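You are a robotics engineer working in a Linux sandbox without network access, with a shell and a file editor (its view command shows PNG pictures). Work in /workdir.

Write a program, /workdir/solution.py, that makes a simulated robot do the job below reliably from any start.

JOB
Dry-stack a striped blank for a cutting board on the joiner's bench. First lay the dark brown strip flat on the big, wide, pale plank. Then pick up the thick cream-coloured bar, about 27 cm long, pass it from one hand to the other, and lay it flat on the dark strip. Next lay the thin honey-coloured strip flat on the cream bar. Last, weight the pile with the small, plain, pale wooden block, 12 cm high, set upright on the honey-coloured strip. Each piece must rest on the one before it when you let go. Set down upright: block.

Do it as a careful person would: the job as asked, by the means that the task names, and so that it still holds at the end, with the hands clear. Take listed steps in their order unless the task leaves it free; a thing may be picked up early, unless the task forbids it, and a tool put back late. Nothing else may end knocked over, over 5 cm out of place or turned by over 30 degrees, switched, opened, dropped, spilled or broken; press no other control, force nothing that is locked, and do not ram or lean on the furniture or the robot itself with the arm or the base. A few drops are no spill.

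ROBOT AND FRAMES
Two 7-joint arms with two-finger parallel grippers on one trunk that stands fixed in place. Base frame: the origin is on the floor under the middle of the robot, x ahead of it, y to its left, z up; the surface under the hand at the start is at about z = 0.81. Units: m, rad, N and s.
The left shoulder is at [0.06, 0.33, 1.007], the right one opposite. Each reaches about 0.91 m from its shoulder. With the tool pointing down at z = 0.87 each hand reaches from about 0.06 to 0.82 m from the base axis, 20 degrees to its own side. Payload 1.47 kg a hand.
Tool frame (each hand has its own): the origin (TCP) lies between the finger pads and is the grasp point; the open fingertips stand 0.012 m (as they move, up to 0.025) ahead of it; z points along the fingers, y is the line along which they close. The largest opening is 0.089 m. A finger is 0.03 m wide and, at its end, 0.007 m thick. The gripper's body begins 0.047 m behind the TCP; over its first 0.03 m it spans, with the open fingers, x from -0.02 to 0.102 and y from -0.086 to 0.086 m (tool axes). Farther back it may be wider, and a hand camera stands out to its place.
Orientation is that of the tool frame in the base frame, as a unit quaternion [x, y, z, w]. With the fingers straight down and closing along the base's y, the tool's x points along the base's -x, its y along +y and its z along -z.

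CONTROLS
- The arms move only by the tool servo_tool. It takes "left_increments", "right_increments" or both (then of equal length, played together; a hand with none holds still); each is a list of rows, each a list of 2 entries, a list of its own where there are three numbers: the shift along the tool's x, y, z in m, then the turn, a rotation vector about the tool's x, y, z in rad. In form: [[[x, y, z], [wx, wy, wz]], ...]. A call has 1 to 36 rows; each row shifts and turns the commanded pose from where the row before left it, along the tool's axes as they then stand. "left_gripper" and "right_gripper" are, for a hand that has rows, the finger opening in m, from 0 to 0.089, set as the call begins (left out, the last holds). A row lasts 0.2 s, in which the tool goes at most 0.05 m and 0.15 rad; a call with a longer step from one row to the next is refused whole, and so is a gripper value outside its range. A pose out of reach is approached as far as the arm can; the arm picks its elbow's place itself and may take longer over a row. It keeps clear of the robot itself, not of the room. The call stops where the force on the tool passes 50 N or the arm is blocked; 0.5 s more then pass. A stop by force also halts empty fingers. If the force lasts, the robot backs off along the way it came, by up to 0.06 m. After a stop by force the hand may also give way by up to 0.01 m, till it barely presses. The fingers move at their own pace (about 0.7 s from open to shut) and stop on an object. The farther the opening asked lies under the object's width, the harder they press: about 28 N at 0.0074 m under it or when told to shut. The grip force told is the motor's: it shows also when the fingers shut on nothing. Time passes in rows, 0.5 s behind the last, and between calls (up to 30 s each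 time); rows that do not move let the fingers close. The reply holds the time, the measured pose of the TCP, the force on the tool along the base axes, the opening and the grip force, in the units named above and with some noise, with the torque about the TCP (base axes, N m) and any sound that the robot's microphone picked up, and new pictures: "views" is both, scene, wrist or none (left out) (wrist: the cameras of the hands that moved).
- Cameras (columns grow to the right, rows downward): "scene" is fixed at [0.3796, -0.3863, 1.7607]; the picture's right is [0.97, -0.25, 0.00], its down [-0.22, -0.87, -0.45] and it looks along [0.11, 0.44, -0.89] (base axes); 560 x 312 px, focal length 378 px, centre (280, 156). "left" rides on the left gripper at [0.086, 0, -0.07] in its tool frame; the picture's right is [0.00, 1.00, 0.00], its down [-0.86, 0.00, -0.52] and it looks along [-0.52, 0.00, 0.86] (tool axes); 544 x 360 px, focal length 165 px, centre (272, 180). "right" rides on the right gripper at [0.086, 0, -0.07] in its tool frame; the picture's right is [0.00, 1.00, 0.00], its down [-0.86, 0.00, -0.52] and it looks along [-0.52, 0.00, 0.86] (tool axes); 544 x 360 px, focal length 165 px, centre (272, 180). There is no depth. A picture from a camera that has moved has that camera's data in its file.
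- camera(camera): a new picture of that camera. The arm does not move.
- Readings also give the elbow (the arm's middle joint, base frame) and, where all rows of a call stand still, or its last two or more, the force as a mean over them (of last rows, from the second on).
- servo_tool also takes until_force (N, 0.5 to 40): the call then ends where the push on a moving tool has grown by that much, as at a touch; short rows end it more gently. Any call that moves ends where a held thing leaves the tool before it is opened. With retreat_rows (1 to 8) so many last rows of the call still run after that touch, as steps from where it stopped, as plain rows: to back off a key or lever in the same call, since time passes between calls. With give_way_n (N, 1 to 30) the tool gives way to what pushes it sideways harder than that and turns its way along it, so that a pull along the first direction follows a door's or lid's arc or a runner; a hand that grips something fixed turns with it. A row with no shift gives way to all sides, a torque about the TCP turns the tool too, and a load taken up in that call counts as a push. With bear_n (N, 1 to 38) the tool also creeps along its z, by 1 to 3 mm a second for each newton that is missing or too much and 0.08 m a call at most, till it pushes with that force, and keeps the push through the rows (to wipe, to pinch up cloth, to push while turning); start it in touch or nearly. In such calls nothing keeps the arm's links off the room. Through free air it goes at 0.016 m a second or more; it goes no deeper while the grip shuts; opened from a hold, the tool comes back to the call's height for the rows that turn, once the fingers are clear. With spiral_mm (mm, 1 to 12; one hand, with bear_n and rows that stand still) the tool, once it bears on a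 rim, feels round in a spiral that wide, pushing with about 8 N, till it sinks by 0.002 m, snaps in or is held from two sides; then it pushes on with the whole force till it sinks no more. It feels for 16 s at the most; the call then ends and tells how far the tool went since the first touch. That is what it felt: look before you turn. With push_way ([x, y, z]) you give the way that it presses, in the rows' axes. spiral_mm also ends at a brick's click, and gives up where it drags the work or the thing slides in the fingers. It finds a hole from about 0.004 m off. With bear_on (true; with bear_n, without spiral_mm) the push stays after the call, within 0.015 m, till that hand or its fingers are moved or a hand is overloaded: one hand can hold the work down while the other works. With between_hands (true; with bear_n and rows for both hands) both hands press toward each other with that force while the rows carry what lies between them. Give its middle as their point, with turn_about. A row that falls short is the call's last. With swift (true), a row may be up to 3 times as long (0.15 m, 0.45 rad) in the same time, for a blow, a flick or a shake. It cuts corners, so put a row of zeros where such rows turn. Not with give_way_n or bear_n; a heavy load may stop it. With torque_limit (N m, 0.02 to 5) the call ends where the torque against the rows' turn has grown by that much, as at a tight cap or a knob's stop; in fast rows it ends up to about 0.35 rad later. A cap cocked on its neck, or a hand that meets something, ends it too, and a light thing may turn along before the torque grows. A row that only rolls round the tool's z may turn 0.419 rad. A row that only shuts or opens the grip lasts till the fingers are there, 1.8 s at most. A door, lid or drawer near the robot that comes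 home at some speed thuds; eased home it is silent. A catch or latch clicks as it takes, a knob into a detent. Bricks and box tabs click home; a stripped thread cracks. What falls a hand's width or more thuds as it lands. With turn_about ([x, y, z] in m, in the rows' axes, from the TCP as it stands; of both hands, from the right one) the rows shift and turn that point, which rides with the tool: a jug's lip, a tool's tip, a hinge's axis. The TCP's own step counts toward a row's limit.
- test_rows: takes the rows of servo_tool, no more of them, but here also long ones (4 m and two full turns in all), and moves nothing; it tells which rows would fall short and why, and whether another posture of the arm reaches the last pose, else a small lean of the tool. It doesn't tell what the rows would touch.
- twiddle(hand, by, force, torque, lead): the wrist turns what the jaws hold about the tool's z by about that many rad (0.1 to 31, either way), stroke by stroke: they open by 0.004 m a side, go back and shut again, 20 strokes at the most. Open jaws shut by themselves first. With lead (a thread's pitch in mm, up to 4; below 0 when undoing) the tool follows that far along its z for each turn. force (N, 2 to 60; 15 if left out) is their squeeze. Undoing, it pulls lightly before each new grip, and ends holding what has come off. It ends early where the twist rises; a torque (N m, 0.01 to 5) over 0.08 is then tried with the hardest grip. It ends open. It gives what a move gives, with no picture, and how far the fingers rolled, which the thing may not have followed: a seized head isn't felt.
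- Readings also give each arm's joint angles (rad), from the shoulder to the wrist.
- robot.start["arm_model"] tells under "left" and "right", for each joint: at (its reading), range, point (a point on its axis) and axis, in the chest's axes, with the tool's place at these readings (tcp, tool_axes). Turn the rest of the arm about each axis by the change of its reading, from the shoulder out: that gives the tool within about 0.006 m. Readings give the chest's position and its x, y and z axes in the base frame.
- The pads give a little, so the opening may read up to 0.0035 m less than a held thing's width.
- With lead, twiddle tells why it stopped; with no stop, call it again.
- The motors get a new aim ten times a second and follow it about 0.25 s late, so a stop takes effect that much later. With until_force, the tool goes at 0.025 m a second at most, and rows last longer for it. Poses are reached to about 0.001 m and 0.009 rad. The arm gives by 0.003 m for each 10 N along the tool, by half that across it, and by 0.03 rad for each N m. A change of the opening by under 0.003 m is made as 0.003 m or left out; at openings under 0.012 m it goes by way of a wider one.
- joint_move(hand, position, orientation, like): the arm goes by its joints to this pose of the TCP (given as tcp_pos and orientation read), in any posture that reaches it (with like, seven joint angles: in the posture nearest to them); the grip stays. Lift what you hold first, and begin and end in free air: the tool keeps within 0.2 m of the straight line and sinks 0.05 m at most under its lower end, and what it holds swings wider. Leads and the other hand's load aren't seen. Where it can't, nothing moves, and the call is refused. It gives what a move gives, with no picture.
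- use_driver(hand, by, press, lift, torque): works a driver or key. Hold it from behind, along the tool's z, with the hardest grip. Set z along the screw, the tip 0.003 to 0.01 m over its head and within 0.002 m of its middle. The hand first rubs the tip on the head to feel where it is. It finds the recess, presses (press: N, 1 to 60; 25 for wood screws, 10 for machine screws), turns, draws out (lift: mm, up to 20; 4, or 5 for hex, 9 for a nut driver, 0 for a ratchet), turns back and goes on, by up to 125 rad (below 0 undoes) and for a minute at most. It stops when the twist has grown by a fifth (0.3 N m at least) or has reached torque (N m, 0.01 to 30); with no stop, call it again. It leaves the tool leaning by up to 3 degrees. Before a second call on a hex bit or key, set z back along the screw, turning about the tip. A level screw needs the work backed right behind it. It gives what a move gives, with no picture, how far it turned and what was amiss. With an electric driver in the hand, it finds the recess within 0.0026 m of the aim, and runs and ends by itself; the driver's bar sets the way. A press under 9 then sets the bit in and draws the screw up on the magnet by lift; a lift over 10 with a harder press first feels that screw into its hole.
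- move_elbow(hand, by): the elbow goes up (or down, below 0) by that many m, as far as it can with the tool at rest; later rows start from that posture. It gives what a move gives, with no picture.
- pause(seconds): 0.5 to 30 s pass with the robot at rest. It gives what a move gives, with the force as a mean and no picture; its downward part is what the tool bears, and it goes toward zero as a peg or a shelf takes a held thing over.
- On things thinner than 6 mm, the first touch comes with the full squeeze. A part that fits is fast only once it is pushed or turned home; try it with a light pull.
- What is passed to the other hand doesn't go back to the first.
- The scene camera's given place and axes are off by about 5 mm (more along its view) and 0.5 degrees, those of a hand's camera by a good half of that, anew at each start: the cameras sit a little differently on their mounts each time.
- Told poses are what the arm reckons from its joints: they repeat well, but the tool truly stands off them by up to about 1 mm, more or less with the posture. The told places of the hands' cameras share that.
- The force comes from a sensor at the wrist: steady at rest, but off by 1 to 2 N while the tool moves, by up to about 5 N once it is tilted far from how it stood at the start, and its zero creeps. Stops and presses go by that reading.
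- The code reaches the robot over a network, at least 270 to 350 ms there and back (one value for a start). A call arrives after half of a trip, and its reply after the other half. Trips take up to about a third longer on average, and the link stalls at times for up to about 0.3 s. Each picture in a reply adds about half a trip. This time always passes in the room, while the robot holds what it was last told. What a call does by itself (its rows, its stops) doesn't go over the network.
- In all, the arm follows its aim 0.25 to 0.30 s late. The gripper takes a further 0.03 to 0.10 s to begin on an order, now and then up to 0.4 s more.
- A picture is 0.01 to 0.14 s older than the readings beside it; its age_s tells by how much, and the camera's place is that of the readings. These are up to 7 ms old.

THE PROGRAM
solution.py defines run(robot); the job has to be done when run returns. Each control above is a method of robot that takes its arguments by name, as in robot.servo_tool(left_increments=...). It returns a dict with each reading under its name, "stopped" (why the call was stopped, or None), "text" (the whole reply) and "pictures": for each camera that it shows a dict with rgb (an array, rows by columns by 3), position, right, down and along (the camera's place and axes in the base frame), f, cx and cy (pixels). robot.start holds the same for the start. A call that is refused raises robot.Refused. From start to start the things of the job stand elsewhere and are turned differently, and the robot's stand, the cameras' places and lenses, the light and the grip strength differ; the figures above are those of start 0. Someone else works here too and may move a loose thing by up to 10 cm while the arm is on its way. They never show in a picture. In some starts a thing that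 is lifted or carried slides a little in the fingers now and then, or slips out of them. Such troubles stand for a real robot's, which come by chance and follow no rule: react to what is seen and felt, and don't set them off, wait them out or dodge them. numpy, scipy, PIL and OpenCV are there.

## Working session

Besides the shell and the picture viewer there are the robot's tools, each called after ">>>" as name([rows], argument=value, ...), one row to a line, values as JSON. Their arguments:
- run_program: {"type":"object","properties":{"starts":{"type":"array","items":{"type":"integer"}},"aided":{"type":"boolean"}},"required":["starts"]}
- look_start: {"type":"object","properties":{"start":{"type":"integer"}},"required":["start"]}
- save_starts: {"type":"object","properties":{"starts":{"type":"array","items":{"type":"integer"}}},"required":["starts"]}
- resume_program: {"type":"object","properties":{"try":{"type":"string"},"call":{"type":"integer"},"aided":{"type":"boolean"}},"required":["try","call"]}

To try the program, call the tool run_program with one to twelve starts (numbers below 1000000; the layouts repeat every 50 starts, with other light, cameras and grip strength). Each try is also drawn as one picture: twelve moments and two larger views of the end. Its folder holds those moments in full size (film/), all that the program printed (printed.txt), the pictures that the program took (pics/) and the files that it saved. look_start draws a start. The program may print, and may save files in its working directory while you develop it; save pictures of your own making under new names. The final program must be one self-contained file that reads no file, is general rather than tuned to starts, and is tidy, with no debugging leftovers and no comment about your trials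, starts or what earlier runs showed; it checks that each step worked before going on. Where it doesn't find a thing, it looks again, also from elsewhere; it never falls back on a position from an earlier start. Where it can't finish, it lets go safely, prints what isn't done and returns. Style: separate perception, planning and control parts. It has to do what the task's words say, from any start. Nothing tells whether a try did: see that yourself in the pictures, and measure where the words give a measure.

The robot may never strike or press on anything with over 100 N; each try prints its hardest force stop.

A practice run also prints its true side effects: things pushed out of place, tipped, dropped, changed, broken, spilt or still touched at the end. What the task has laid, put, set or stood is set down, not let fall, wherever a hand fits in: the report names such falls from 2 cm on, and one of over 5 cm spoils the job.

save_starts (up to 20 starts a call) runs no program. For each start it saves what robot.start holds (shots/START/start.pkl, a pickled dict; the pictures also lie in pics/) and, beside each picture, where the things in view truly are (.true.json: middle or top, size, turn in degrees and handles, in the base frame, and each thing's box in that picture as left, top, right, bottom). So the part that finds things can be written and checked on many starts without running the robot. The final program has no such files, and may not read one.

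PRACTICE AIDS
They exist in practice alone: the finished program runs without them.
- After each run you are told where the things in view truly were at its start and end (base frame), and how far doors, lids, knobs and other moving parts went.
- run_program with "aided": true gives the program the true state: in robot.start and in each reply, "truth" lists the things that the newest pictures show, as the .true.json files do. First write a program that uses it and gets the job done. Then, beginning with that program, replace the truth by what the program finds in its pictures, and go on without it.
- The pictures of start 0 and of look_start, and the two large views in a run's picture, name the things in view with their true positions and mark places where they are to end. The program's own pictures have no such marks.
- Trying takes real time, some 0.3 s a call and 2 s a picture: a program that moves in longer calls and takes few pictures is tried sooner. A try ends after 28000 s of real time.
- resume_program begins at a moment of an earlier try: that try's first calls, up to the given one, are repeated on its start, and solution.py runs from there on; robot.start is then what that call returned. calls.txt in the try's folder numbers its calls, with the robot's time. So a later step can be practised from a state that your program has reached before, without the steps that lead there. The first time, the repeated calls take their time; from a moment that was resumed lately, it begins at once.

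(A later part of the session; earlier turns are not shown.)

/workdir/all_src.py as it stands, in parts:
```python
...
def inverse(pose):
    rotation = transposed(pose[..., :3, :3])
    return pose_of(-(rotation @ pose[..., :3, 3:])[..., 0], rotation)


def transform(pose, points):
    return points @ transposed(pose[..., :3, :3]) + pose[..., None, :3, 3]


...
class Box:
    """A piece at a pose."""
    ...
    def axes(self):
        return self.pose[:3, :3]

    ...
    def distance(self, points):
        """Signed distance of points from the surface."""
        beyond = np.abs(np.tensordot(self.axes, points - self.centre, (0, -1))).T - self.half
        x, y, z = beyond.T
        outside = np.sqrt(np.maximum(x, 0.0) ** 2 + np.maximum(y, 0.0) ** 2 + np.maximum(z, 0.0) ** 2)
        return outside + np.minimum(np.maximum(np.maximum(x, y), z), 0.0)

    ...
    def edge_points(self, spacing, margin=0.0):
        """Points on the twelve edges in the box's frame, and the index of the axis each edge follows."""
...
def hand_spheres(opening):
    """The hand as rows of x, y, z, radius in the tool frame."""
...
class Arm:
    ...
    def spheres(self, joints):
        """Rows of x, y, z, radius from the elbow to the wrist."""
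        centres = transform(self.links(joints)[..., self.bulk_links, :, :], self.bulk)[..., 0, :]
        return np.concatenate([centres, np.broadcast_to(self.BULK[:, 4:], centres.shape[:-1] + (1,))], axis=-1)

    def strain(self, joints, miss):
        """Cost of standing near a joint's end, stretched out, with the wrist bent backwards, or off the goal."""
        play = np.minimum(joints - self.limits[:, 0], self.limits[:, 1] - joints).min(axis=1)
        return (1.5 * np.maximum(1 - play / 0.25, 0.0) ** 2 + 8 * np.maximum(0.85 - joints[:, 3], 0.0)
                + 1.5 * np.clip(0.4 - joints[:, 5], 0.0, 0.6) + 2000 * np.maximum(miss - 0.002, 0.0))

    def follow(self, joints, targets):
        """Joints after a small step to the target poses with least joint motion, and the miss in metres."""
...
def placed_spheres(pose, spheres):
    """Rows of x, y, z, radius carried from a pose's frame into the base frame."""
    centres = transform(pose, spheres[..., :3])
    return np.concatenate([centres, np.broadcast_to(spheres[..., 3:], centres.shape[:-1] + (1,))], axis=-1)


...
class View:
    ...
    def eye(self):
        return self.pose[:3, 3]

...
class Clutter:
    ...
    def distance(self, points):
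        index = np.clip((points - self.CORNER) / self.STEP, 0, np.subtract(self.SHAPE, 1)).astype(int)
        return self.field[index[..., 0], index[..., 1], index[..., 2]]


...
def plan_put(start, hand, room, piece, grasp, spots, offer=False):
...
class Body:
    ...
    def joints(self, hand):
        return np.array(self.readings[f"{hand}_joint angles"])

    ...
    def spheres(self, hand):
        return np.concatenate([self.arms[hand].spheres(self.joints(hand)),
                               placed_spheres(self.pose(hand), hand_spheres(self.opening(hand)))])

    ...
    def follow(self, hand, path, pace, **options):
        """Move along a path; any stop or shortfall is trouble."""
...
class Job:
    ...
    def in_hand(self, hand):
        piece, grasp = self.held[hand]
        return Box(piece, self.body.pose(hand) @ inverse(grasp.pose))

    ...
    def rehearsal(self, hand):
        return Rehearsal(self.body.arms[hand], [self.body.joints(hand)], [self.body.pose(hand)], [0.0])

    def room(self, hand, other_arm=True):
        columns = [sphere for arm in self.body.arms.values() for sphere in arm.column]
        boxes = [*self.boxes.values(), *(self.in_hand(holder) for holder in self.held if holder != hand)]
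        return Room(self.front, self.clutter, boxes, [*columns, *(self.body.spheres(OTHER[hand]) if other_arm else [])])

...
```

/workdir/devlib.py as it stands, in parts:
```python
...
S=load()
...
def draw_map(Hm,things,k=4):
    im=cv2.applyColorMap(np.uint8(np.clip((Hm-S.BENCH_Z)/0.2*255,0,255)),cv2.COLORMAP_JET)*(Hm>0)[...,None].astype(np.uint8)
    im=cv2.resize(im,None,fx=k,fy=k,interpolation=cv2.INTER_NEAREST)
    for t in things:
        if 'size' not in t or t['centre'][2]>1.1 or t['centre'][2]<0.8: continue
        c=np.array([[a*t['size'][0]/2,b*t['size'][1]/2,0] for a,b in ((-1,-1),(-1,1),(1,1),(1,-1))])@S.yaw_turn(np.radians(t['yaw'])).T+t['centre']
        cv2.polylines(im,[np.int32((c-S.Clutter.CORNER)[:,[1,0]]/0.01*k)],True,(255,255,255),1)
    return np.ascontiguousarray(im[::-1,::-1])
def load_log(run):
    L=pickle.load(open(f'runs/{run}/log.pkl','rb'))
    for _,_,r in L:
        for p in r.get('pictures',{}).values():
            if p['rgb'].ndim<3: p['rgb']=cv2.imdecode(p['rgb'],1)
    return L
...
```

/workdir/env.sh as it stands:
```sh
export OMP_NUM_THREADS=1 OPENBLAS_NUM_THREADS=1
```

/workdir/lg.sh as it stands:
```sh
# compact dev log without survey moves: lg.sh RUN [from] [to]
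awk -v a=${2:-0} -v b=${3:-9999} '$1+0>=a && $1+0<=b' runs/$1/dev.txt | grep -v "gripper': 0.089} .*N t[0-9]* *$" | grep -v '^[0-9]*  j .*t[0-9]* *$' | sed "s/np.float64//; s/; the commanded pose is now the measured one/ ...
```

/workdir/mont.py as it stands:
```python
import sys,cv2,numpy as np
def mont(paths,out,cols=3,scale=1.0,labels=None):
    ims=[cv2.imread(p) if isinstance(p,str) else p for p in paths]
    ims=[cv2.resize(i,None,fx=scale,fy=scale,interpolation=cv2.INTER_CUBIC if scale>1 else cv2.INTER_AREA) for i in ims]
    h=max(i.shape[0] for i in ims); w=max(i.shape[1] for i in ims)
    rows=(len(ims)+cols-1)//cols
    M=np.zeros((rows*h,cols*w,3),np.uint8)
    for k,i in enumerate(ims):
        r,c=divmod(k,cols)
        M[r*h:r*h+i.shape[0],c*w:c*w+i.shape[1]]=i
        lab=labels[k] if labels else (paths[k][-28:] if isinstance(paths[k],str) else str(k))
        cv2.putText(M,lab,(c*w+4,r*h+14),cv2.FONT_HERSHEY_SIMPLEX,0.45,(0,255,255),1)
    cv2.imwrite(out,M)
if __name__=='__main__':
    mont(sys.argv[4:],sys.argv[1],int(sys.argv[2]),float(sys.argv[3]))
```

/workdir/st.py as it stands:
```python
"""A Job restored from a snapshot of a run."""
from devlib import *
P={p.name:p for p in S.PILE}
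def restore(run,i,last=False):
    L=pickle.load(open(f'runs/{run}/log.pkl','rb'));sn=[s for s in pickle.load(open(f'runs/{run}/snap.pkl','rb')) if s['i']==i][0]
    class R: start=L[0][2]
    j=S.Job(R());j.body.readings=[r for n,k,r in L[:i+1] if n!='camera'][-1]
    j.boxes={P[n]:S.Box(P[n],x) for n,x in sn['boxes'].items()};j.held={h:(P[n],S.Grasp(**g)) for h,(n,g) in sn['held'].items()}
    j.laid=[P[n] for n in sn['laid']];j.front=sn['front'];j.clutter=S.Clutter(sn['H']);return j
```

```bash
cd /workdir && . ./env.sh && cat why.py; cat > t_c.py <<'E'
from st import *
import time
j=restore('013_start7',148);hand='left'
piece,grasp=j.held[hand];room=j.room(hand)
print({p.name:np.round(b.centre,3) for p,b in j.boxes.items()},np.round(j.in_hand(hand).centre,3),np.round(j.in_hand(hand).axes[:,0],2),j.front)
print(np.round(j.body.joints(hand),2),j.body.arms[hand].limits.T)
spots=j.spots(j.in_hand(hand))
for s in spots:
    t=time.time();p=S.plan_put(j.rehearsal(hand),hand,room,piece,grasp,[s]);print(np.round(s.beside[:3,3],3),np.round(s.target[:3,0],2),'%.1f %.1fs'%(p.cost,time.time()-t))
p=S.plan_put(j.rehearsal(hand),hand,room,piece,grasp,spots)
jt=j.body.joints(hand)[None];arm=j.body.arms[hand]
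rim=S.Box(piece,np.eye(4)).edge_points(.035)[0]
for P_ in p.path:
    jt,miss=arm.follow(jt,P_[None]);b=P_@S.inverse(grasp.pose);pts=S.transform(b,rim)
    sp=np.concatenate([S.placed_spheres(P_,S.hand_spheres(.05)),arm.spheres(jt)[0]])
    rack=(np.hypot(np.maximum(room.rack-sp[:,0],0),np.maximum(S.RACK_Z-sp[:,2],0))-sp[:,3]).min()
    print(np.round(P_[:3,3],3),np.round(b[:3,0],2),'load-clut %.3f'%room.clutter.distance(pts).min(),'hand-clut %.3f'%(room.clutter.distance(sp[:,:3])-sp[:,3]).min(),'rack %.3f'%rack,'box %.3f'%min(x.distance(pts).min() for x in room.boxes),np.round(jt[0],2),'%.1f'%arm.strain(jt,miss)[0])
L=load_log('013_start7');th={}
for n,k,r in L[:148]:
    for t in r.get('truth') or []: th[t['name']]=t
cv2.imwrite('v/a.png',draw_map(j.clutter.heights,th.values(),7))
E
python3 t_c.py
```

```text
from sim import *
from mont import mont
np.set_printoptions(precision=2,suppress=True,linewidth=200)
def clear(room,sp):
    p,r=sp[...,:3],sp[...,3];x,z=p[...,0],p[...,2]
    D={'bench':z-.81,'rack':np.hypot(np.maximum(room.rack-x,0),np.maximum(S.RACK_Z-z,0)),'clut':room.clutter.distance(p),'wall':room.wall-x}
    for b in room.boxes: D[b.piece.name[:5]]=b.distance(p)
    D['own']=(np.linalg.norm(p[...,None,:]-room.robot_spheres[:,:3],axis=-1)-room.robot_spheres[:,3]).min(-1)
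    o=[]
    for k,d in D.items():
        d=d-r;lim=np.where(r<.006,.001,.008) if k not in('clut','wall') else .008
        if (d<lim).any(): i=np.unravel_index(np.argmin(np.where(d<lim,d,9)),d.shape);o.append('%s %.0f(s%d)'%(k,d[i]*1e3,i[-1]))
    return ' '.join(o)
oa=S.Rehearsal.along;REC=[]
def along(s,paths,room,bulk,margin):
    j0,c0=s.joints,s.costs.copy();oa(s,paths,room,bulk,margin)
    if REC is not None and WATCH:
        k=np.argmin(s.costs);q=j0[k][None];J=[]
        for P in paths[k,1:]: q,e=s.arm.follow(q,P[None]);J.append(q[0])
        J=np.array(J);sp=np.concatenate([S.placed_spheres(paths[k,1:],bulk[k][None]),s.arm.spheres(J)],1)
        REC.append(sp);print('     leg %.1f strain %.1f'%(s.costs[k]-c0[k],s.arm.strain(J).max()),clear(room,sp))
WATCH=False
S.Rehearsal.along=along
def picture(j,sp):
    k=5;im=draw_map(j.clutter.heights,[],k)[::-1,::-1].copy();im//=2
    f=lambda p:np.int32((p-S.Clutter.CORNER)[...,[1,0]]/.01*k)
    for b in j.boxes.values(): cv2.polylines(im,[cv2.convexHull(f(b.corners))],True,(255,255,255),1)
    for s in sp if sp is not None else []:
        if s[2]-s[3]<.97: cv2.circle(im,tuple(f(s[:3]).tolist()),int(s[3]/.01*k),(0,255,0),1)
    return np.ascontiguousarray(im[::-1,::-1][:330,150:640])
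if __name__=='__main__':
  T=[]
  for a in sys.argv[1:]:
    n=int(a[:-1]);piece={'o':S.OAK,'b':S.BLOCK}[a[-1]]
    f=Fake(n);j=f.job=Dry(f);j.tb=true_boxes(things_of(n).values());j.H=model_clutter(n);j.take_stock()
    for p in S.PILE[1:S.PILE.index(piece)]: j.boxes[p]=S.Box(p,j.spots(j.boxes[p])[0].target);j.laid.append(p)
    S.HOPELESS=60;box=j.boxes[piece];sp=None;bc=99
    for h in S.HANDS:
        WATCH=False;room=j.room(h);p=pp(j.rehearsal(h),h,room,room.without(piece),box,j.spots(box));print(a,h,'%.1f'%p.cost,p.grasp and describe(p.grasp,box)+' own %.1f'%p.grasp.cost)
        if p.grasp:
            og=S.grasp_options;S.grasp_options=lambda b:[p.grasp]*len(S.SLACKS);WATCH=True;REC.clear()
            try: pp(j.rehearsal(h),h,room,room.without(piece),box,[p.spot])
            finally: S.grasp_options=og
            if p.cost<bc: bc=p.cost;sp=REC[1][-1]
    T.append(picture(j,sp))
  mont(T,'v/a.png',3,1,labels=sys.argv[1:])
{'plank': array([0.374, 0.22 , 0.82 ]), 'block': array([0.556, 0.107, 0.87 ]), 'dark strip': array([0.374, 0.174, 0.837]), 'cream bar': array([0.374, 0.171, 0.855])} [0.688 0.039 0.842] [-0.53  0.85 -0.  ] 0.2880000000000001
[ 0.8   0.68 -0.53  1.64  1.16  0.69  1.72] [[-3.05433 -2.02458 -3.05433 -0.05236 -3.05433 -1.65806 -3.05433]
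 [ 3.05433  2.05949  3.05433  3.15905  3.05433  3.10669  3.05433]]
[0.454 0.17  0.903] [-0.02 -1.    0.  ] 1.3 6.7s
[0.294 0.173 0.903] [-0.02 -1.    0.  ] 4.1 5.5s
[0.454 0.17  0.903] [0.02 1.   0.  ] 1.0 2.3s
[0.294 0.173 0.903] [0.02 1.   0.  ] 3.2 4.9s
[0.687 0.04  0.866] [-0.53  0.85 -0.  ] load-clut 0.046 hand-clut 0.050 rack 0.032 box 0.014 [ 0.8   0.67 -0.53  1.64  1.16  0.68  1.72] 0.0
[0.701 0.036 0.866] [-0.44  0.9  -0.01] load-clut 0.036 hand-clut 0.033 rack 0.033 box 0.037 [ 0.74  0.72 -0.51  1.55  1.15  0.75  1.63] 0.0
[0.707 0.029 0.867] [-0.38  0.93 -0.03] load-clut 0.027 hand-clut 0.020 rack 0.034 box 0.051 [ 0.71  0.75 -0.49  1.5   1.15  0.78  1.57] 0.0
[0.693 0.009 0.871] [-0.39  0.92 -0.06] load-clut 0.005 hand-clut 0.039 rack 0.035 box 0.041 [ 0.75  0.71 -0.47  1.55  1.19  0.72  1.56] 0.0
[ 0.679 -0.011  0.874] [-0.4   0.91 -0.09] load-clut -0.015 hand-clut 0.055 rack 0.038 box 0.037 [ 0.79  0.68 -0.45  1.6   1.24  0.66  1.55] 0.0
[ 0.665 -0.031  0.878] [-0.41  0.9  -0.12] load-clut -0.015 hand-clut 0.068 rack 0.045 box 0.033 [ 0.82  0.65 -0.43  1.65  1.29  0.6   1.53] 0.0
[ 0.651 -0.051  0.882] [-0.42  0.89 -0.15] load-clut -0.009 hand-clut 0.058 rack 0.056 box 0.031 [ 0.86  0.62 -0.4   1.68  1.34  0.54  1.52] 0.0
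[ 0.637 -0.071  0.886] [-0.43  0.88 -0.18] load-clut -0.009 hand-clut 0.049 rack 0.068 box 0.045 [ 0.89  0.6  -0.38  1.7   1.4   0.49  1.5 ] 0.0
[ 0.623 -0.091  0.89 ] [-0.44  0.87 -0.21] load-clut -0.005 hand-clut 0.042 rack 0.082 box 0.057 [ 0.92  0.59 -0.35  1.72  1.46  0.43  1.47] 0.0
[ 0.609 -0.11   0.894] [-0.45  0.86 -0.24] load-clut 0.009 hand-clut 0.040 rack 0.098 box 0.069 [ 0.95  0.58 -0.32  1.73  1.54  0.37  1.43] 0.0
[ 0.595 -0.13   0.897] [-0.46  0.85 -0.27] load-clut 0.023 hand-clut 0.042 rack 0.114 box 0.055 [ 0.97  0.57 -0.29  1.72  1.62  0.31  1.39] 0.1
[ 0.581 -0.15   0.901] [-0.46  0.83 -0.3 ] load-clut 0.027 hand-clut 0.055 rack 0.128 box 0.041 [ 1.    0.57 -0.26  1.71  1.72  0.25  1.33] 0.2
[ 0.568 -0.15   0.905] [-0.55  0.78 -0.31] load-clut 0.036 hand-clut 0.068 rack 0.138 box 0.021 [ 1.04  0.55 -0.24  1.73  1.84  0.16  1.31] 0.4
[ 0.556 -0.143  0.909] [-0.65  0.69 -0.31] load-clut 0.040 hand-clut 0.081 rack 0.148 box 0.013 [ 1.08  0.53 -0.25  1.74  2.    0.05  1.29] 0.5
[ 0.543 -0.136  0.913] [-0.74  0.6  -0.3 ] load-clut 0.040 hand-clut 0.098 rack 0.158 box 0.018 [ 1.17  0.52 -0.31  1.73  2.19 -0.04  1.25] 0.7
[ 0.531 -0.129  0.917] [-0.82  0.49 -0.29] load-clut 0.054 hand-clut 0.116 rack 0.165 box 0.020 [ 1.29  0.53 -0.43  1.72  2.36 -0.11  1.24] 0.8
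[ 0.518 -0.122  0.921] [-0.88  0.37 -0.28] load-clut 0.059 hand-clut 0.133 rack 0.173 box 0.025 [ 1.41  0.55 -0.54  1.71  2.48 -0.19  1.28] 0.9
[ 0.506 -0.115  0.924] [-0.93  0.25 -0.26] load-clut 0.066 hand-clut 0.148 rack 0.181 box 0.030 [ 1.51  0.57 -0.63  1.69  2.57 -0.27  1.36] 0.9
[ 0.493 -0.109  0.928] [-0.96  0.13 -0.23] load-clut 0.085 hand-clut 0.156 rack 0.189 box 0.036 [ 1.57  0.59 -0.68  1.66  2.63 -0.37  1.44] 0.9
[ 0.481 -0.102  0.932] [-0.98 -0.   -0.2 ] load-clut 0.094 hand-clut 0.167 rack 0.197 box 0.043 [ 1.6   0.62 -0.71  1.63  2.68 -0.47  1.52] 0.9
[ 0.469 -0.095  0.936] [-0.98 -0.13 -0.17] load-clut 0.105 hand-clut 0.182 rack 0.206 box 0.050 [ 1.62  0.64 -0.72  1.58  2.73 -0.58  1.6 ] 0.9
[ 0.456 -0.088  0.94 ] [-0.96 -0.26 -0.14] load-clut 0.122 hand-clut 0.186 rack 0.214 box 0.058 [ 1.63  0.66 -0.73  1.53  2.78 -0.68  1.67] 0.9
[ 0.444 -0.081  0.944] [-0.92 -0.38 -0.1 ] load-clut 0.146 hand-clut 0.200 rack 0.223 box 0.066 [ 1.63  0.68 -0.74  1.48  2.83 -0.79  1.75] 0.9
[ 0.431 -0.074  0.948] [-0.87 -0.49 -0.06] load-clut 0.164 hand-clut 0.213 rack 0.231 box 0.072 [ 1.62  0.7  -0.75  1.42  2.88 -0.89  1.81] 1.1
[ 0.419 -0.068  0.952] [-0.8  -0.6  -0.02] load-clut 0.190 hand-clut 0.221 rack 0.237 box 0.066 [ 1.61  0.73 -0.75  1.37  2.94 -0.99  1.88] 1.3
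[ 0.406 -0.061  0.956] [-0.72 -0.69  0.02] load-clut 0.216 hand-clut 0.237 rack 0.238 box 0.065 [ 1.59  0.74 -0.76  1.32  2.99 -1.08  1.95] 1.7
[ 0.394 -0.054  0.959] [-0.63 -0.78  0.06] load-clut 0.224 hand-clut 0.244 rack 0.239 box 0.063 [ 1.57  0.76 -0.77  1.28  3.04 -1.17  2.03] 2.2
[ 0.381 -0.047  0.963] [-0.52 -0.85  0.1 ] load-clut 0.229 hand-clut 0.249 rack 0.241 box 0.054 [ 1.54  0.76 -0.73  1.24  3.05 -1.26  2.12] 2.4
[ 0.369 -0.04   0.967] [-0.41 -0.9   0.14] load-clut 0.234 hand-clut 0.254 rack 0.243 box 0.049 [ 1.49  0.74 -0.67  1.22  3.05 -1.33  2.23] 2.4
[ 0.357 -0.033  0.971] [-0.29 -0.94  0.17] load-clut 0.239 hand-clut 0.256 rack 0.238 box 0.049 [ 1.44  0.72 -0.6   1.21  3.05 -1.4   2.35] 2.4
[ 0.344 -0.027  0.975] [-0.16 -0.97  0.2 ] load-clut 0.240 hand-clut 0.256 rack 0.232 box 0.050 [ 1.39  0.7  -0.53  1.21  3.05 -1.45  2.47] 2.4
[ 0.334 -0.014  0.976] [-0.09 -0.97  0.21] load-clut 0.256 hand-clut 0.274 rack 0.231 box 0.053 [ 1.38  0.65 -0.5   1.28  3.05 -1.46  2.53] 2.4
[0.327 0.01  0.972] [-0.12 -0.98  0.18] load-clut 0.267 hand-clut 0.293 rack 0.239 box 0.054 [ 1.42  0.58 -0.51  1.42  3.01 -1.41  2.51] 2.0
[0.32  0.033 0.968] [-0.16 -0.98  0.16] load-clut 0.261 hand-clut 0.310 rack 0.248 box 0.056 [ 1.45  0.51 -0.52  1.55  2.97 -1.37  2.5 ] 1.6
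[0.313 0.056 0.965] [-0.19 -0.97  0.13] load-clut 0.253 hand-clut 0.321 rack 0.257 box 0.057 [ 1.48  0.44 -0.53  1.67  2.93 -1.33  2.48] 1.3
[0.306 0.08  0.961] [-0.22 -0.97  0.1 ] load-clut 0.253 hand-clut 0.313 rack 0.266 box 0.056 [ 1.51  0.38 -0.53  1.78  2.89 -1.3   2.48] 1.1
[0.299 0.103 0.957] [-0.26 -0.96  0.08] load-clut 0.244 hand-clut 0.301 rack 0.276 box 0.054 [ 1.53  0.32 -0.54  1.89  2.85 -1.28  2.48] 0.9
[0.291 0.127 0.953] [-0.29 -0.96  0.05] load-clut 0.235 hand-clut 0.302 rack 0.287 box 0.053 [ 1.56  0.26 -0.54  1.99  2.8  -1.26  2.48] 0.9
[0.284 0.15  0.949] [-0.32 -0.95  0.03] load-clut 0.239 hand-clut 0.299 rack 0.299 box 0.051 [ 1.58  0.2  -0.55  2.09  2.76 -1.24  2.48] 0.9
[0.281 0.168 0.944] [-0.31 -0.95  0.01] load-clut 0.234 hand-clut 0.290 rack 0.297 box 0.048 [ 1.57  0.18 -0.56  2.14  2.75 -1.23  2.48] 0.9
[0.288 0.17  0.935] [-0.17 -0.99  0.01] load-clut 0.240 hand-clut 0.279 rack 0.259 box 0.041 [ 1.5   0.27 -0.59  2.07  2.85 -1.25  2.47] 0.9
[0.295 0.172 0.927] [-0.02 -1.   -0.  ] load-clut 0.244 hand-clut 0.272 rack 0.224 box 0.039 [ 1.43  0.37 -0.62  2.    2.94 -1.28  2.46] 1.3
```

View /workdir/v/a.png

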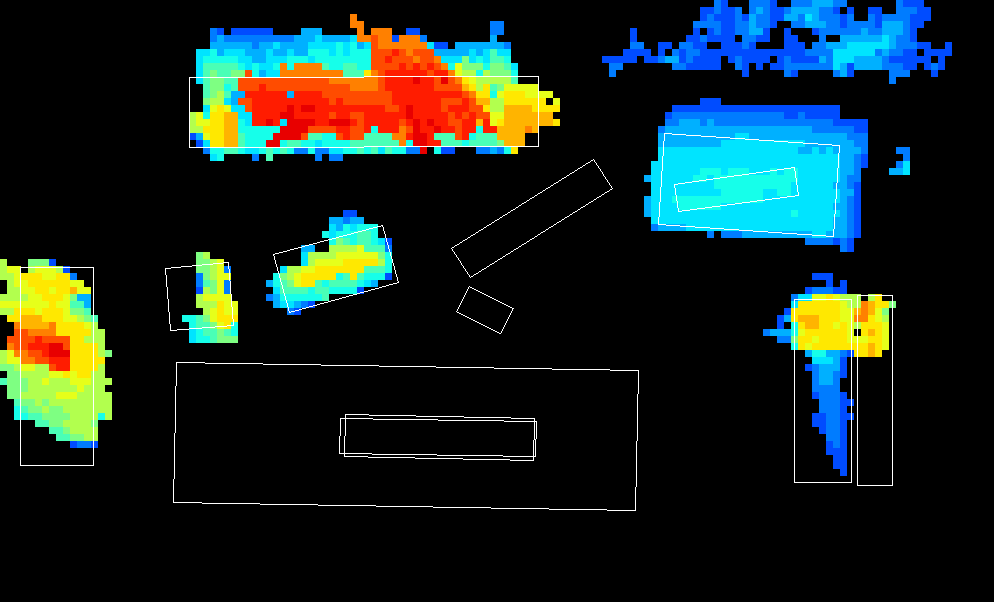

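```bash
cd /workdir && cat sim.py dry.sh dry40.sh; sh lg.sh 013_start11 | grep -v '^[0-9]* \. .*N t[0-9]* *$' | cut -c1-150 | tail -n +22 | head -90
```

```text
"""Kinematic dry run of the job with true boxes instead of perception."""
from devlib import *
import json,time,os
def things_of(n):
    T={}
    for f in glob.glob(f'shots/{n}/pics/*.true.json'):
        for t in json.load(open(f))['things']: T[t['name']]=t
    return T
def model_clutter(n):
    f=f'runs/005_start{n}/clutter.pkl'
    if os.path.exists(f):
        H=pickle.load(open(f,'rb'));return np.where(H>1.1,0,H)
    for f in sorted(glob.glob(f'runs/*_start{n}/snap.pkl')):
        sn=pickle.load(open(f,'rb'))
        if sn: return sn[0]['H']
    T=things_of(n);c=S.Clutter.cells()[:,:,0,:2];H=np.zeros(c.shape[:2])
    m=np.array(T['joiner mallet']['centre'][:2]) if 'joiner mallet' in T else np.array([.48,-.4])
    def put(ctr,size,yaw,top):
        l=np.abs((c-ctr)@S.yaw_turn(np.radians(yaw))[:2,:2]);H[(l<np.array(size)/2+.004).all(-1)]=top
    put(m,(.26,.03),0,.86);put(m+(.09,0),(.08,.085),0,.94);put(m+(.08,-.074),(.08,.05),0,.94)
    put(m+(.176,.696),(.161,.085),-75,.94);put(m+(.136,.891),(.09,.09),0,.94);put(m+(.296,.106),(.25,.13),-94,.88)
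    return H
VERBOSE=int(os.environ.get('V',0))
def clear(room,sp):
    p,r=sp[...,:3],sp[...,3];x,z=p[...,0],p[...,2]
    D={'rack':np.hypot(np.maximum(room.rack-x,0),np.maximum(S.RACK_Z-z,0)),'clut':room.clutter.distance(p),'wall':room.wall-x,'own':room.robot_distance(p)}
    for b in room.boxes: D[b.piece.name[:5]]=b.distance(p)
    o=[]
    for k,d in D.items():
        d=d-r;lim=np.where(r<.009,-.001,.006) if k not in('clut','wall','rack') else .008
        if (d<lim).any(): i=np.unravel_index(np.argmin(np.where(d<lim,d,9)),d.shape);n=i[-1];o.append('%s %.0f(%s)'%(k,d[i]*1e3,'arm%d'%n if n<11 else 'blade' if n<29 else 'link%d'%((n-29)%5) if n<39 else 'mid%d'%(n-39) if n<46 else 'load'))
    return ' '.join(o)
class Fake:
    class Refused(Exception): pass
    def __init__(s,n):
        s.start=pickle.load(open(f'shots/{n}/start.pkl','rb'));s.st=dict(s.start);s.arms={h:S.Arm(h,s.start) for h in S.HANDS};s.rows=0;s.calls=0
        T=things_of(n);s.front=T['long pine plank']['centre'][0]-.48 if 'long pine plank' in T else .29 if n in(18,32) else .34
    def pause(s,seconds): return s.st
    def joint_move(s,hand,position,orientation,like):
        q=np.array(like)[None];A=s.arms[hand];goal=S.pose_of(position,Rotation.from_quat(orientation).as_matrix())
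        for P in S.straight_paths(A.tool_pose(q),goal[None],12)[0]: q,e=A.follow(q,P[None])
        s.st={**s.st,hand+'_joint angles':q[0],hand+'_tcp_pos':np.array(position),hand+'_orientation':orientation};return s.st
    def servo_tool(s,until_force=None,**k):
        st=dict(s.st);st['stopped']=None;s.calls+=1
        for h in S.HANDS:
            q=np.array(st[h+'_joint angles'])[None];P=s.arms[h].tool_pose(q)[0]
            rows=k.get(h+'_increments',[]);assert len(rows)<=36;SP=[]
            for a,w in rows:
                assert np.linalg.norm(a)<=.05 and np.linalg.norm(w)<=.15
                P=P@S.pose_of(a,S.turn(w));q,e=s.arms[h].follow(q,P[None]);s.rows+=1
                if VERBOSE and s.job.boxes:
                    loc=S.hand_spheres(k.get(h+'_gripper',st[h+'_opening']) if len(rows)>1 else st[h+'_opening'])
                    if h in s.job.held: p,g=s.job.held[h];loc=np.vstack([loc,S.placed_spheres(S.inverse(g.pose),np.pad(S.Box(p,np.eye(4)).edge_points(.02)[0],((0,0),(0,1))))])
                    SP.append(np.vstack([s.arms[h].spheres(q[0]),S.placed_spheres(P,loc)]))
                if until_force and s.job.held.get(h):
                    p,g=s.job.held[h];b=S.Box(p,P@S.inverse(g.pose))
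                    if b.bottom<S.settled(b,s.job.others(p)).bottom: st['stopped']='touch';break
            P=s.arms[h].tool_pose(q)[0]
            if len(SP)>1 and clear(s.job.room(h),np.array(SP)): print('   ',h[0],len(s.job.laid),len(rows),P[:3,3].round(3),q[0].round(1),clear(s.job.room(h),np.array(SP)))
            st[h+'_joint angles']=q[0];st[h+'_tcp_pos']=P[:3,3];st[h+'_orientation']=Rotation.from_matrix(P[:3,:3]).as_quat()
            if h+'_gripper' in k:
                g=k[h+'_gripper'];st[h+'_opening']=g+S.SQUEEZE if g<st[h+'_opening']-0.02 and len(rows)==1 else g
        s.st=st;return st
def describe(g,box):
    f=(box.pose@g.pose);lean=np.degrees(np.arccos(min(1,-f[2,2])));off=g.pose[0,3]
    return 'w%.0f+%.0f off%+.0f lean%.0f hd%.0f cam%s'%(g.width*1e3,(g.opening-g.width)*1e3,off*1e3,lean,np.degrees(np.arctan2(f[1,2],f[0,2])) if lean>1 else np.degrees(np.arctan2(f[1,0],f[0,0])),'T' if f[2,0]>.01 else 'U' if f[2,0]<-.01 else '-')
class Dry(S.Job):
    def look(s,*h): return []
    def sight(s,p,v,f=None): return True
    def check_grip(s,h,v): pass
    def take_stock(s):
        if s.boxes: raise SystemError
        s.survey();s.boxes=s.tb;s.clutter=S.Clutter(s.H);s.front=s.body.robot.front
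S.relocate=lambda b,v,o:(b,S.Evidence(1,1,1));S.nudged=lambda b,v,o:b;S.weigh=lambda *a:S.Evidence(1,1,1)
OUT=[]
pp=S.plan_pick
def plan_pick(start,hand,room,later,box,spots,*a,**k):
    t0=time.time();p=pp(start,hand,room,later,box,spots,*a,**k)
    OUT.append((box.piece.name,hand,p.cost,p.grasp and describe(p.grasp,box),time.time()-t0));return p
S.plan_pick=plan_pick
def dry(n,mod=None):
    f=Fake(n);j=f.job=Dry(f);j.tb=true_boxes(things_of(n).values());j.H=model_clutter(n);OUT.clear();t0=time.time()
    if len(j.tb)<5: print(n,'missing');return
    if mod: mod(j)
    S.print=lambda *a: None if 'is laid' in a[0] else print('   ',*a)
    try: j.run()
    except SystemError: pass
    best={}
    for i,(nm,h,c,d,t) in enumerate(OUT):
        key=nm+('2' if nm=='cream bar' and i>3 else '')
        if d and (key not in best or c<best[key][0]): best[key]=(c,h,d)
    print(n,'%.0fs'%(time.time()-t0),'|'.join('%s %.1f %s'%(h[0],c,d) for c,h,d in best.values()),flush=True)
    return j
if __name__=='__main__':
    for n in map(int,sys.argv[1:]): j=dry(n)
    if len(sys.argv)==2 and not VERBOSE: print(*OUT,sep='\n');print(j.body.robot.rows,j.body.robot.calls,[j.body.joints(h).round(2) for h in S.HANDS])
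. ./env.sh; n=$#; h=$(( (n+1)/2 )); A=$(echo "$@" | cut -d' ' -f1-$h); B=$(echo "$@" | cut -d' ' -f$((h+1))-)
python3 sim.py $A > s1.txt 2>&1 &  python3 sim.py $B > s2.txt 2>&1; wait; cat s1.txt s2.txt
bash dry.sh "$@" | awk -F'|' '/Setback|missing|Error/{print;next}{split($1,a," ");o=a[1]" "a[2];for(i=1;i<=NF;i++){split($i,b," ");k=(i==1)?2:0;c=b[k+2];o=o" | "((c>2.5)?$i:b[k+1]" "c)};print o}'
58 nudged cream bar moved 2.1 err(-23.7 -72.8 0.0 | 0.3) e0.20 t0.13 s1.00 =0.08 [0.0s]
59 ## Setback: the cream bar is no longer under the hand.
92 relocate plank 12v moved 0.3 err(0.6 -0.7 0.0 | 0.0) e0.64 t0.93 s1.00 =0.64 [3.8s]
92 relocate dark strip 12v moved 0.9 err(0.6 0.5 0.0 | -0.2) e0.55 t0.86 s1.00 =0.55 [2.1s]
92 relocate block 12v moved 0.1 err(0.8 -0.3 0.0 | 0.8) e0.49 t0.96 s1.00 =0.49 [1.9s]
92 relocate honey strip 12v moved 0.1 err(-0.2 -0.4 0.0 | 0.1) e0.48 t0.93 s1.00 =0.48 [2.0s]
92 relocate cream bar 12v moved 53.4 err(1.0 0.1 0.0 | 0.4) e0.60 t0.95 s1.00 =0.60 [1.9s]
92 plan_pick cream bar right 2.1 w60+29 off-35 lean24 camU [2.2s]
92 plan_pick cream bar left 2.1 None [1.2s]
94 relocate cream bar 1v moved 0.9 err(0.3 0.7 0.0 | 0.4) e0.59 t0.88 s1.00 =0.59 [0.6s]
97 nudged cream bar moved 0.4 err(0.7 0.9 0.0 | 0.3) e0.58 t0.79 s1.00 =0.58 [0.0s]
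102 check_grip right err(0.2 0.5 0.1 | 0.3) tilt 0.2/0 e0.44 t0.62 s0.64 =0.41 [0.0s]
102 plan_put 0.6 [0.2s]
106 check_grip right err(-0.5 0.4 0.9 | 0.2) tilt 0.4/0 e0.50 t0.79 s0.74 =0.50 [0.1s]
106 plan_pick cream bar left 1.3 w60+29 off+35 lean24 camU [1.8s]
109 check_grip right err(-0.2 0.3 0.7 | 0.1) tilt 0.6/0 e0.57 t0.72 s0.81 =0.57 [0.1s]
113 check_grip right err(-0.4 0.0 0.5 | 0.3) tilt 0.7/0 e0.59 t0.69 s0.81 =0.59 [0.1s]
120 plan_put 0.2 [0.3s]
123 check_grip left err(-0.2 -0.1 0.2 | -0.1) tilt 0.3/0 e0.56 t0.68 s0.65 =0.55 [0.1s]
123 relocate plank 2v moved 1.4 err(-0.7 -1.2 0.0 | -0.0) e0.59 t0.89 s0.19 =0.41 [2.1s]
123 nudged plank moved 1.2 err(-0.6 -0.9 0.0 | -0.1) e0.59 t0.88 s0.19 =0.41 [0.0s]
125 check_grip left err(0.1 -0.5 -0.6 | -0.1) tilt 0.3/1 e0.57 t0.68 s0.65 =0.55 [0.0s]
127 . l 27 {'until_force': 5.0} [0.408 0.216 0.873] F [-0.4 0.1 0.5] op 0.0598 28N t320 stopped in row 20 (left hand): TOUCH; the commanded pose now l
134 relocate plank 3v moved 0.9 err(0.0 -0.1 0.0 | -0.1) e0.62 t0.91 s0.98 =0.62 [1.8s]
134 relocate cream bar 3v moved 0.8 err(0.1 -0.3 0.0 | -0.1) e0.46 t0.91 s1.00 =0.46 [0.7s]
134 ## The cream bar is laid.
134 plan_pick honey strip right 4.2 w50+13 off+0 lean34 camT [2.2s]
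134 plan_pick honey strip left 4.2 None [0.9s]
136 relocate honey strip 1v moved 1.4 err(1.1 -0.9 0.0 | 0.1) e0.61 t0.75 s0.85 =0.61 [0.5s]
139 nudged honey strip moved 0.2 err(1.2 -0.8 0.0 | 0.0) e0.59 t0.73 s0.83 =0.59 [0.0s]
144 check_grip right err(0.9 -1.3 -0.3 | 0.1) tilt 0.2/0 e0.62 t0.62 s0.47 =0.55 [0.0s]
144 plan_put 0.4 [0.7s]
146 FAULT honey strip [0.484 0.189 0.916]
146 ## Setback: injected slip.
178 relocate plank 12v moved 1.0 err(0.4 -0.5 0.0 | 0.0) e0.61 t0.89 s0.94 =0.61 [3.8s]
178 relocate cream bar 12v moved 0.4 err(0.2 -0.7 0.0 | -0.3) e0.48 t0.95 s1.00 =0.48 [1.4s]
178 relocate block 12v moved 0.2 err(0.9 -0.2 0.0 | 0.7) e0.49 t0.95 s1.00 =0.49 [1.2s]
178 relocate honey strip 12v moved 3.2 err(-0.2 0.4 0.0 | 0.7) e0.52 t0.73 s1.00 =0.52 [1.7s]
178 plan_pick honey strip left 2.7 w50+8 off-35 lean24 camU [2.3s]
178 plan_pick honey strip right 2.7 None [0.8s]
180 relocate honey strip 1v moved 0.5 err(-0.1 0.8 0.0 | 0.6) e0.57 t0.82 s1.00 =0.57 [0.5s]
183 nudged honey strip moved 0.3 err(-0.2 1.1 0.0 | 0.5) e0.62 t0.77 s1.00 =0.62 [0.0s]
188 check_grip left err(-0.2 0.9 -0.9 | 0.3) tilt 0.2/0 e0.60 t0.64 s0.76 =0.56 [0.0s]
188 plan_put 0.4 [0.2s]
191 check_grip left err(0.5 1.1 0.1 | 0.3) tilt 0.4/0 e0.54 t0.62 s0.77 =0.50 [0.0s]
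191 relocate plank 2v moved 3.0 err(-1.8 -1.3 0.0 | 0.5) e0.56 t0.46 s0.24 =0.32 [1.2s]
191 nudged plank moved 2.5 err(-1.5 -0.8 0.0 | 0.4) e0.56 t0.46 s0.24 =0.32 [0.0s]
191 relocate cream bar 2v moved 0.7 err(0.3 -0.7 0.0 | -0.5) e0.51 t0.92 s0.30 =0.41 [0.4s]
191 nudged cream bar moved 0.6 err(0.3 -0.7 0.0 | -0.5) e0.51 t0.92 s0.30 =0.41 [0.0s]
193 check_grip left err(0.8 1.4 -0.5 | 0.2) tilt 0.1/0 e0.60 t0.53 s0.77 =0.50 [0.0s]
195 . l 28 {'until_force': 5.0} [0.407 0.145 0.895] F [-0.8 0.4 -0.3] op 0.0500 28N t473 stopped in row 20 (left hand): TOUCH; the commanded pose now 
202 relocate plank 3v moved 2.9 err(0.2 -0.2 0.0 | -0.0) e0.62 t0.87 s0.81 =0.62 [1.9s]
202 relocate honey strip 3v moved 0.6 err(0.2 0.8 0.0 | -0.3) e0.59 t0.80 s1.00 =0.59 [0.6s]
202 ## The honey strip is laid.
202 plan_pick block right 1.5 w70+19 off+0 lean42 camT [1.0s]
202 plan_pick block left 1.5 None [0.4s]
204 relocate block 1v moved 1.3 err(-0.1 -1.0 0.0 | 1.0) e0.57 t0.78 s1.00 =0.57 [0.4s]
207 nudged block moved 0.2 err(-0.1 -1.1 0.0 | 0.8) e0.45 t0.57 s1.00 =0.39 [0.0s]
212 check_grip right err(-0.4 -1.0 -1.7 | 0.9) tilt 0.4/0 e0.62 t0.38 s0.53 =0.42 [0.1s]
212 plan_put 0.4 [0.4s]
215 FAULT block [0.5 0.18 0.986]
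215 ## Setback: injected slip.
247 relocate plank 12v moved 0.7 err(0.5 -0.7 0.0 | 0.1) e0.64 t0.89 s0.96 =0.64 [3.6s]
247 relocate honey strip 12v moved 0.6 err(0.1 0.3 0.0 | -0.1) e0.55 t0.69 s1.00 =0.54 [2.0s]
247 relocate block 12v moved 1.4 err(-72.9 117.5 60.0 | 87.4) tilt 0.0/90 e0.14 t0.62 s1.00 =0.13 [1.5s]
247 find_fallen block err(0.3 -0.1 0.0 | -7.5) tilt 90.0/90 e0.49 t0.97 s1.00 =0.49 [67.0s]
247 plan_pick block left 2.0 w70+19 off+0 lean52 camT [4.4s]
247 plan_pick block right 2.0 None [1.7s]
249 relocate block 1v moved 1.1 err(0.4 0.2 0.0 | -8.4) tilt 90.0/90 e0.61 t0.97 s1.00 =0.61 [0.2s]
252 nudged block moved 0.2 err(0.4 0.1 0.0 | -8.3) tilt 90.0/90 e0.57 t0.96 s1.00 =0.57 [0.0s]
257 ## Setback: the left hand missed the block.
289 relocate plank 12v moved 0.1 err(0.6 -0.7 0.0 | 0.1) e0.64 t0.88 s1.00 =0.64 [3.2s]
289 relocate honey strip 12v moved 0.1 err(0.2 0.2 0.0 | -0.1) e0.54 t0.69 s1.00 =0.54 [1.4s]
289 relocate block 12v moved 1.5 err(0.2 -0.9 0.0 | -74.5) tilt 90.0/90 e0.49 t0.97 s1.00 =0.49 [1.6s]
289 plan_pick block left 2.0 w70+19 off+0 lean24 camU [4.9s]
289 plan_pick block right 2.0 None [1.7s]
291 relocate block 1v moved 0.9 err(0.3 -0.0 0.0 | -74.4) tilt 90.0/90 e0.50 t0.89 s1.00 =0.50 [0.2s]
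294 nudged block moved 0.4 err(0.1 -0.2 0.0 | -74.7) tilt 90.0/90 e0.43 t0.78 s1.00 =0.43 [0.0s]
299 check_grip left err(0.3 0.4 0.3 | 66.8) tilt 89.8/90 e0.53 t0.43 s0.59 =0.39 [0.1s]
299 plan_put 1.0 [0.2s]
300 . l 19 [0.54 0.109 0.923] F [-0.4 -0.2 -0.2] op 0.0549 0N t727 stopped in row 9 (left hand): the held thing left the tool 
300 ## Setback: the left hand was stopped: stopped in row 9 (left hand): the held thing left the tool.
332 relocate plank 12v moved 0.2 err(0.6 -0.6 0.0 | 0.0) e0.64 t0.88 s0.94 =0.64 [4.8s]
332 relocate honey strip 12v moved 0.1 err(0.2 0.3 0.0 | -0.1) e0.54 t0.69 s1.00 =0.53 [1.8s]
332 relocate block 12v moved 38.0 err(-0.7 0.4 1.7 | -89.5) tilt 90.0/90 e0.44 t0.97 s1.00 =0.44 [1.5s]
332 find_fallen block err(-0.2 0.2 0.0 | -89.4) tilt 90.0/90 e0.48 t0.97 s1.00 =0.48 [58.4s]
332 plan_pick block left 2.9 w70+8 off+0 lean12 camU [7.5s]
332 plan_pick block right 1.9 w70+8 off+0 lean34 camT [2.7s]
334 relocate block 1v moved 1.6 err(0.5 -0.6 1.7 | -89.8) tilt 90.0/90 e0.63 t0.95 s1.00 =0.63 [0.3s]
337 nudged block moved 0.2 err(0.5 -0.5 1.7 | -89.9) tilt 90.0/90 e0.53 t0.85 s1.00 =0.53 [0.0s]
```

```bash
cd /workdir && sh lg.sh 013_start11 250 258; sh lg.sh 013_start11 340 400 | cut -c1-170
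```

```text
251 . l 8 [0.581 0.125 0.869] F [-0.4 0.3 -0.1] op 0.0889 0N t619 
252 nudged block moved 0.2 err(0.4 0.1 0.0 | -8.3) tilt 90.0/90 e0.57 t0.96 s1.00 =0.57 [0.0s]
253 . l 3 [0.581 0.121 0.867] F [-0.7 0.3 -0.1] op 0.0889 0N t621 
254 . l 15 {'until_force': 5.0} [0.575 0.082 0.836] F [-0.5 0.1 -0.1] op 0.0889 0N t625 
255 . l 1 {g: 0.05500000000000001} [0.576 0.082 0.837] F [-1.9 1.2 3. ] op 0.0731 28N t626 
257 . l 13 [0.587 0.176 0.91 ] F [-0.6 0.1 -0.1] op 0.0889 0N t631 
257 ## Setback: the left hand missed the block.
340 . r 1 {g: 0.05500000000000001} [0.562 0.078 0.839] F [ 0.7 1.1 -0.4] op 0.0700 28N t834 
341 . r 7 [0.563 0.078 0.864] F [ 0.4 0.4 -2.8] op 0.0700 28N t837 
342 check_grip right err(1.2 -1.6 1.9 | -66.0) tilt 88.6/90 e0.60 t0.83 s0.39 =0.54 [0.1s]
342 plan_put 0.4 [0.2s]
343 . r 26 [0.48 0.176 0.97 ] F [ 0.4 0.3 -2.8] op 0.0700 28N t844 
345 check_grip right err(-0.8 0.2 1.5 | 0.3) tilt 0.5/1 e0.60 t0.50 s0.00 =0.24 [0.2s]
345 relocate plank 2v moved 1.1 err(0.0 0.3 0.0 | -0.0) e0.70 t0.94 s0.62 =0.70 [1.9s]
345 nudged plank moved 0.8 err(0.0 -0.2 0.0 | -0.0) e0.69 t0.94 s0.62 =0.69 [0.0s]
345 relocate honey strip 2v moved 0.9 err(-0.8 0.4 0.0 | -0.3) e0.67 t0.50 s0.30 =0.43 [0.7s]
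345 nudged honey strip moved 0.9 err(-0.8 0.4 0.0 | -0.2) e0.67 t0.50 s0.30 =0.43 [0.0s]
346 TRUTH cream bar [0.407, 0.181, 0.855] 89.0 -> [0.397, 0.181, 0.855] 88.0 0
346 . r 9 [0.4 0.179 0.958] F [ 1.1 0.9 -0.3] op 0.0700 28N t850 
347 check_grip right err(-20.8 4.0 49.2 | 0.7) tilt 8.7/21 e0.23 t0.50 s0.47 =0.18 [0.1s]
348 TRUTH dark strip [0.406, 0.18, 0.837] -91.0 -> [0.391, 0.18, 0.837] -92.0 0
348 TRUTH cream bar [0.397, 0.181, 0.855] 88.0 -> [0.379, 0.181, 0.855] 88.0 0
348 . r 9 [0.394 0.177 0.975] F [ 2.4 0.7 -2.8] op 0.0700 28N t854 
349 . r 27 {'until_force': 5.0} [0.392 0.177 0.962] F [ 1. -0.1 -0.2] op 0.0700 28N t858 stopped in row 17 (right hand): TOUCH; the commanded pose now lies on the row's l
350 TRUTH block [0.423, 0.175, 0.893] 179.0 -> [0.438, 0.175, 0.89] 178.0 1
350 . r 1 {g: 0.07800000000000001} [0.392 0.177 0.962] F [ 0.5 0.5 -0.4] op 0.0777 0N t859 
351 . r 13 [0.306 0.18 1.046] F [ 0.3 0.5 -0.3] op 0.0777 0N t863 
356 relocate plank 3v moved 1.0 err(0.5 -0.8 0.0 | 0.1) e0.65 t0.74 s0.68 =0.65 [2.0s]
356 relocate block 3v moved 92.3 err(-158.2 7.3 50.0 | -89.2) e0.16 t0.86 s1.00 =0.16 [0.5s]
356 ## Setback: the block does not rest as it should.
388 relocate plank 12v moved 0.4 err(0.6 -0.8 0.0 | 0.0) e0.63 t0.68 s1.00 =0.61 [5.5s]
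388 relocate block 12v moved 17.0 err(-15.3 5.6 50.0 | 0.5) e0.19 t0.81 s1.00 =0.19 [2.0s]
388 relocate honey strip 12v moved 25.0 err(1.0 0.3 0.0 | -0.1) e0.54 t0.73 s1.00 =0.54 [2.3s]
388 relocate cream bar 12v moved 88.6 err(-53.6 -67.2 0.0 | 1.9) e0.26 t0.65 s0.81 =0.24 [2.4s]
388 relocate dark strip 12v moved 2.9 err(12.7 1.0 0.0 | 0.2) e0.28 t0.01 s0.70 =0.09 [2.4s]
388 relocate block 12v moved 0.0 err(-15.3 5.6 50.0 | 0.5) e0.19 t0.81 s1.00 =0.19 [2.0s]
388 find_fallen block err(-110.7 531.3 -60.0 | -86.5) tilt 90.0/0 e0.30 t0.86 s1.00 =0.30 [59.2s]
388 relocate honey strip 12v moved 0.0 err(1.0 0.3 0.0 | -0.1) e0.51 t0.67 s1.00 =0.49 [1.6s]
388 relocate cream bar 12v moved 0.0 err(-53.6 -67.2 0.0 | 1.9) e0.26 t0.66 s0.81 =0.24 [1.5s]
388 find_fallen cream bar err(-53.1 -27.8 40.8 | 0.7) tilt 5.1/0 e0.28 t0.62 s0.89 =0.26 [20.7s]
388 relocate dark strip 12v moved 3.1 err(12.7 1.4 0.0 | 0.2) e0.28 t0.03 s0.69 =0.09 [1.7s]
388 find_fallen dark strip err(380.9 34.0 55.1 | 2.5) tilt 1.8/0 e0.24 t0.27 s1.00 =0.14 [19.6s]
388 ## Setback: the dark strip was not found.
```

```bash
cd /workdir && for n in 1 4; do echo == $n; sh lg.sh 013_start$n | grep -E "FAULT|##|TRUTH|block" | cut -c1-160 | tail -32; done
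```

```text
== 1
52 ## The dark strip is laid.
64 FAULT cream bar [ 0.457 -0.097 0.903]
64 ## Setback: injected slip.
96 relocate block 12v moved 0.1 err(0.9 0.4 0.0 | 0.1) e0.45 t0.95 s1.00 =0.45 [1.5s]
96 find_fallen block err(0.9 0.4 0.0 | 0.1) e0.45 t0.95 s1.00 =0.45 [48.9s]
137 ## The cream bar is laid.
161 ## The honey strip is laid.
161 plan_pick block left 1.8 w70+19 off+0 lean42 camU [1.4s]
161 plan_pick block right 1.8 None [0.6s]
163 relocate block 1v moved 1.5 err(0.2 1.7 0.0 | 0.7) e0.44 t0.91 s1.00 =0.44 [0.2s]
166 nudged block moved 0.3 err(0.5 1.8 0.0 | 0.5) e0.31 t0.50 s1.00 =0.25 [0.0s]
174 FAULT block [0.651 0.15 0.942]
174 ## Setback: injected slip.
206 relocate block 12v moved 73.2 err(-39.6 -38.8 25.0 | 72.9) tilt 0.0/90 e0.21 t0.76 s1.00 =0.21 [1.8s]
206 find_fallen block err(0.6 0.3 0.0 | 0.6) tilt 90.0/90 e0.47 t0.94 s1.00 =0.47 [74.2s]
206 plan_pick block left 4.7 w40+13 off+2 lean44 camT [6.4s]
206 plan_pick block right 4.7 None [0.5s]
209 relocate block 1v moved 0.5 err(1.0 0.4 0.0 | 0.9) tilt 90.0/90 e0.51 t0.94 s1.00 =0.51 [0.4s]
212 nudged block moved 0.3 err(1.1 0.1 0.0 | 0.9) tilt 90.0/90 e0.54 t0.94 s0.93 =0.54 [0.0s]
232 relocate block 3v moved 0.3 err(0.8 0.1 0.0 | 0.1) tilt 0.0/180 e0.53 t0.50 s1.00 =0.42 [0.4s]
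232 ## The block is laid.
== 4
30 ## Setback: the dark strip is not where it was.
62 relocate block 12v moved 0.1 err(-0.1 0.2 0.0 | -0.0) e0.47 t0.94 s1.00 =0.47 [1.5s]
86 ## The dark strip is laid.
127 ## The cream bar is laid.
139 FAULT honey strip [ 0.518 -0.135 0.876]
139 ## Setback: injected slip.
171 relocate block 12v moved 0.0 err(-0.1 0.2 0.0 | -0.0) e0.46 t0.94 s1.00 =0.46 [1.3s]
195 ## The honey strip is laid.
195 plan_pick block left 1.4 w40+21 off+11 lean42 camT [1.1s]
195 plan_pick block right 1.4 None [0.3s]
197 relocate block 1v moved 0.5 err(0.2 0.2 0.0 | -0.7) e0.42 t0.95 s1.00 =0.42 [0.3s]
200 nudged block moved 0.2 err(0.3 0.4 0.0 | -0.7) e0.58 t0.94 s1.00 =0.58 [0.0s]
207 . l 6 [0.557 0.151 0.968] F [-0.4 -1. -1.1] op 0.0400 28N t505 stopped in row 6 (left hand): the arm was blocked (hand on something outside) 
207 ## Setback: the left hand was stopped: stopped in row 6 (left hand): the arm was blocked (hand on something outside).
209 TRUTH block [0.55, 0.148, 0.88] -157.0 -> [0.553, 0.157, 0.878] -157.0 17
210 TRUTH block [0.553, 0.157, 0.878] -157.0 -> [0.596, 0.192, 0.83] -173.0 90
242 relocate block 12v moved 41.8 err(-30.8 -1.8 40.0 | -85.4) tilt 0.0/90 e0.13 t0.74 s1.00 =0.13 [1.3s]
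242 find_fallen block err(-0.2 0.0 0.0 | 15.1) tilt 90.0/90 e0.52 t0.96 s1.00 =0.52 [64.7s]
242 plan_pick block left 3.8 w70+19 off+0 lean12 camU [12.2s]
242 plan_pick block right 3.8 None [16.6s]
244 relocate block 1v moved 0.4 err(0.1 0.3 0.0 | 15.3) tilt 90.0/90 e0.49 t0.79 s1.00 =0.49 [0.4s]
247 nudged block moved 0.3 err(0.4 0.4 0.0 | 15.3) tilt 90.0/90 e0.51 t0.80 s1.00 =0.51 [0.0s]
267 relocate block 3v moved 0.8 err(0.4 -0.4 0.0 | 0.1) tilt 0.0/180 e0.53 t0.92 s1.00 =0.53 [0.4s]
267 ## The block is laid.
```

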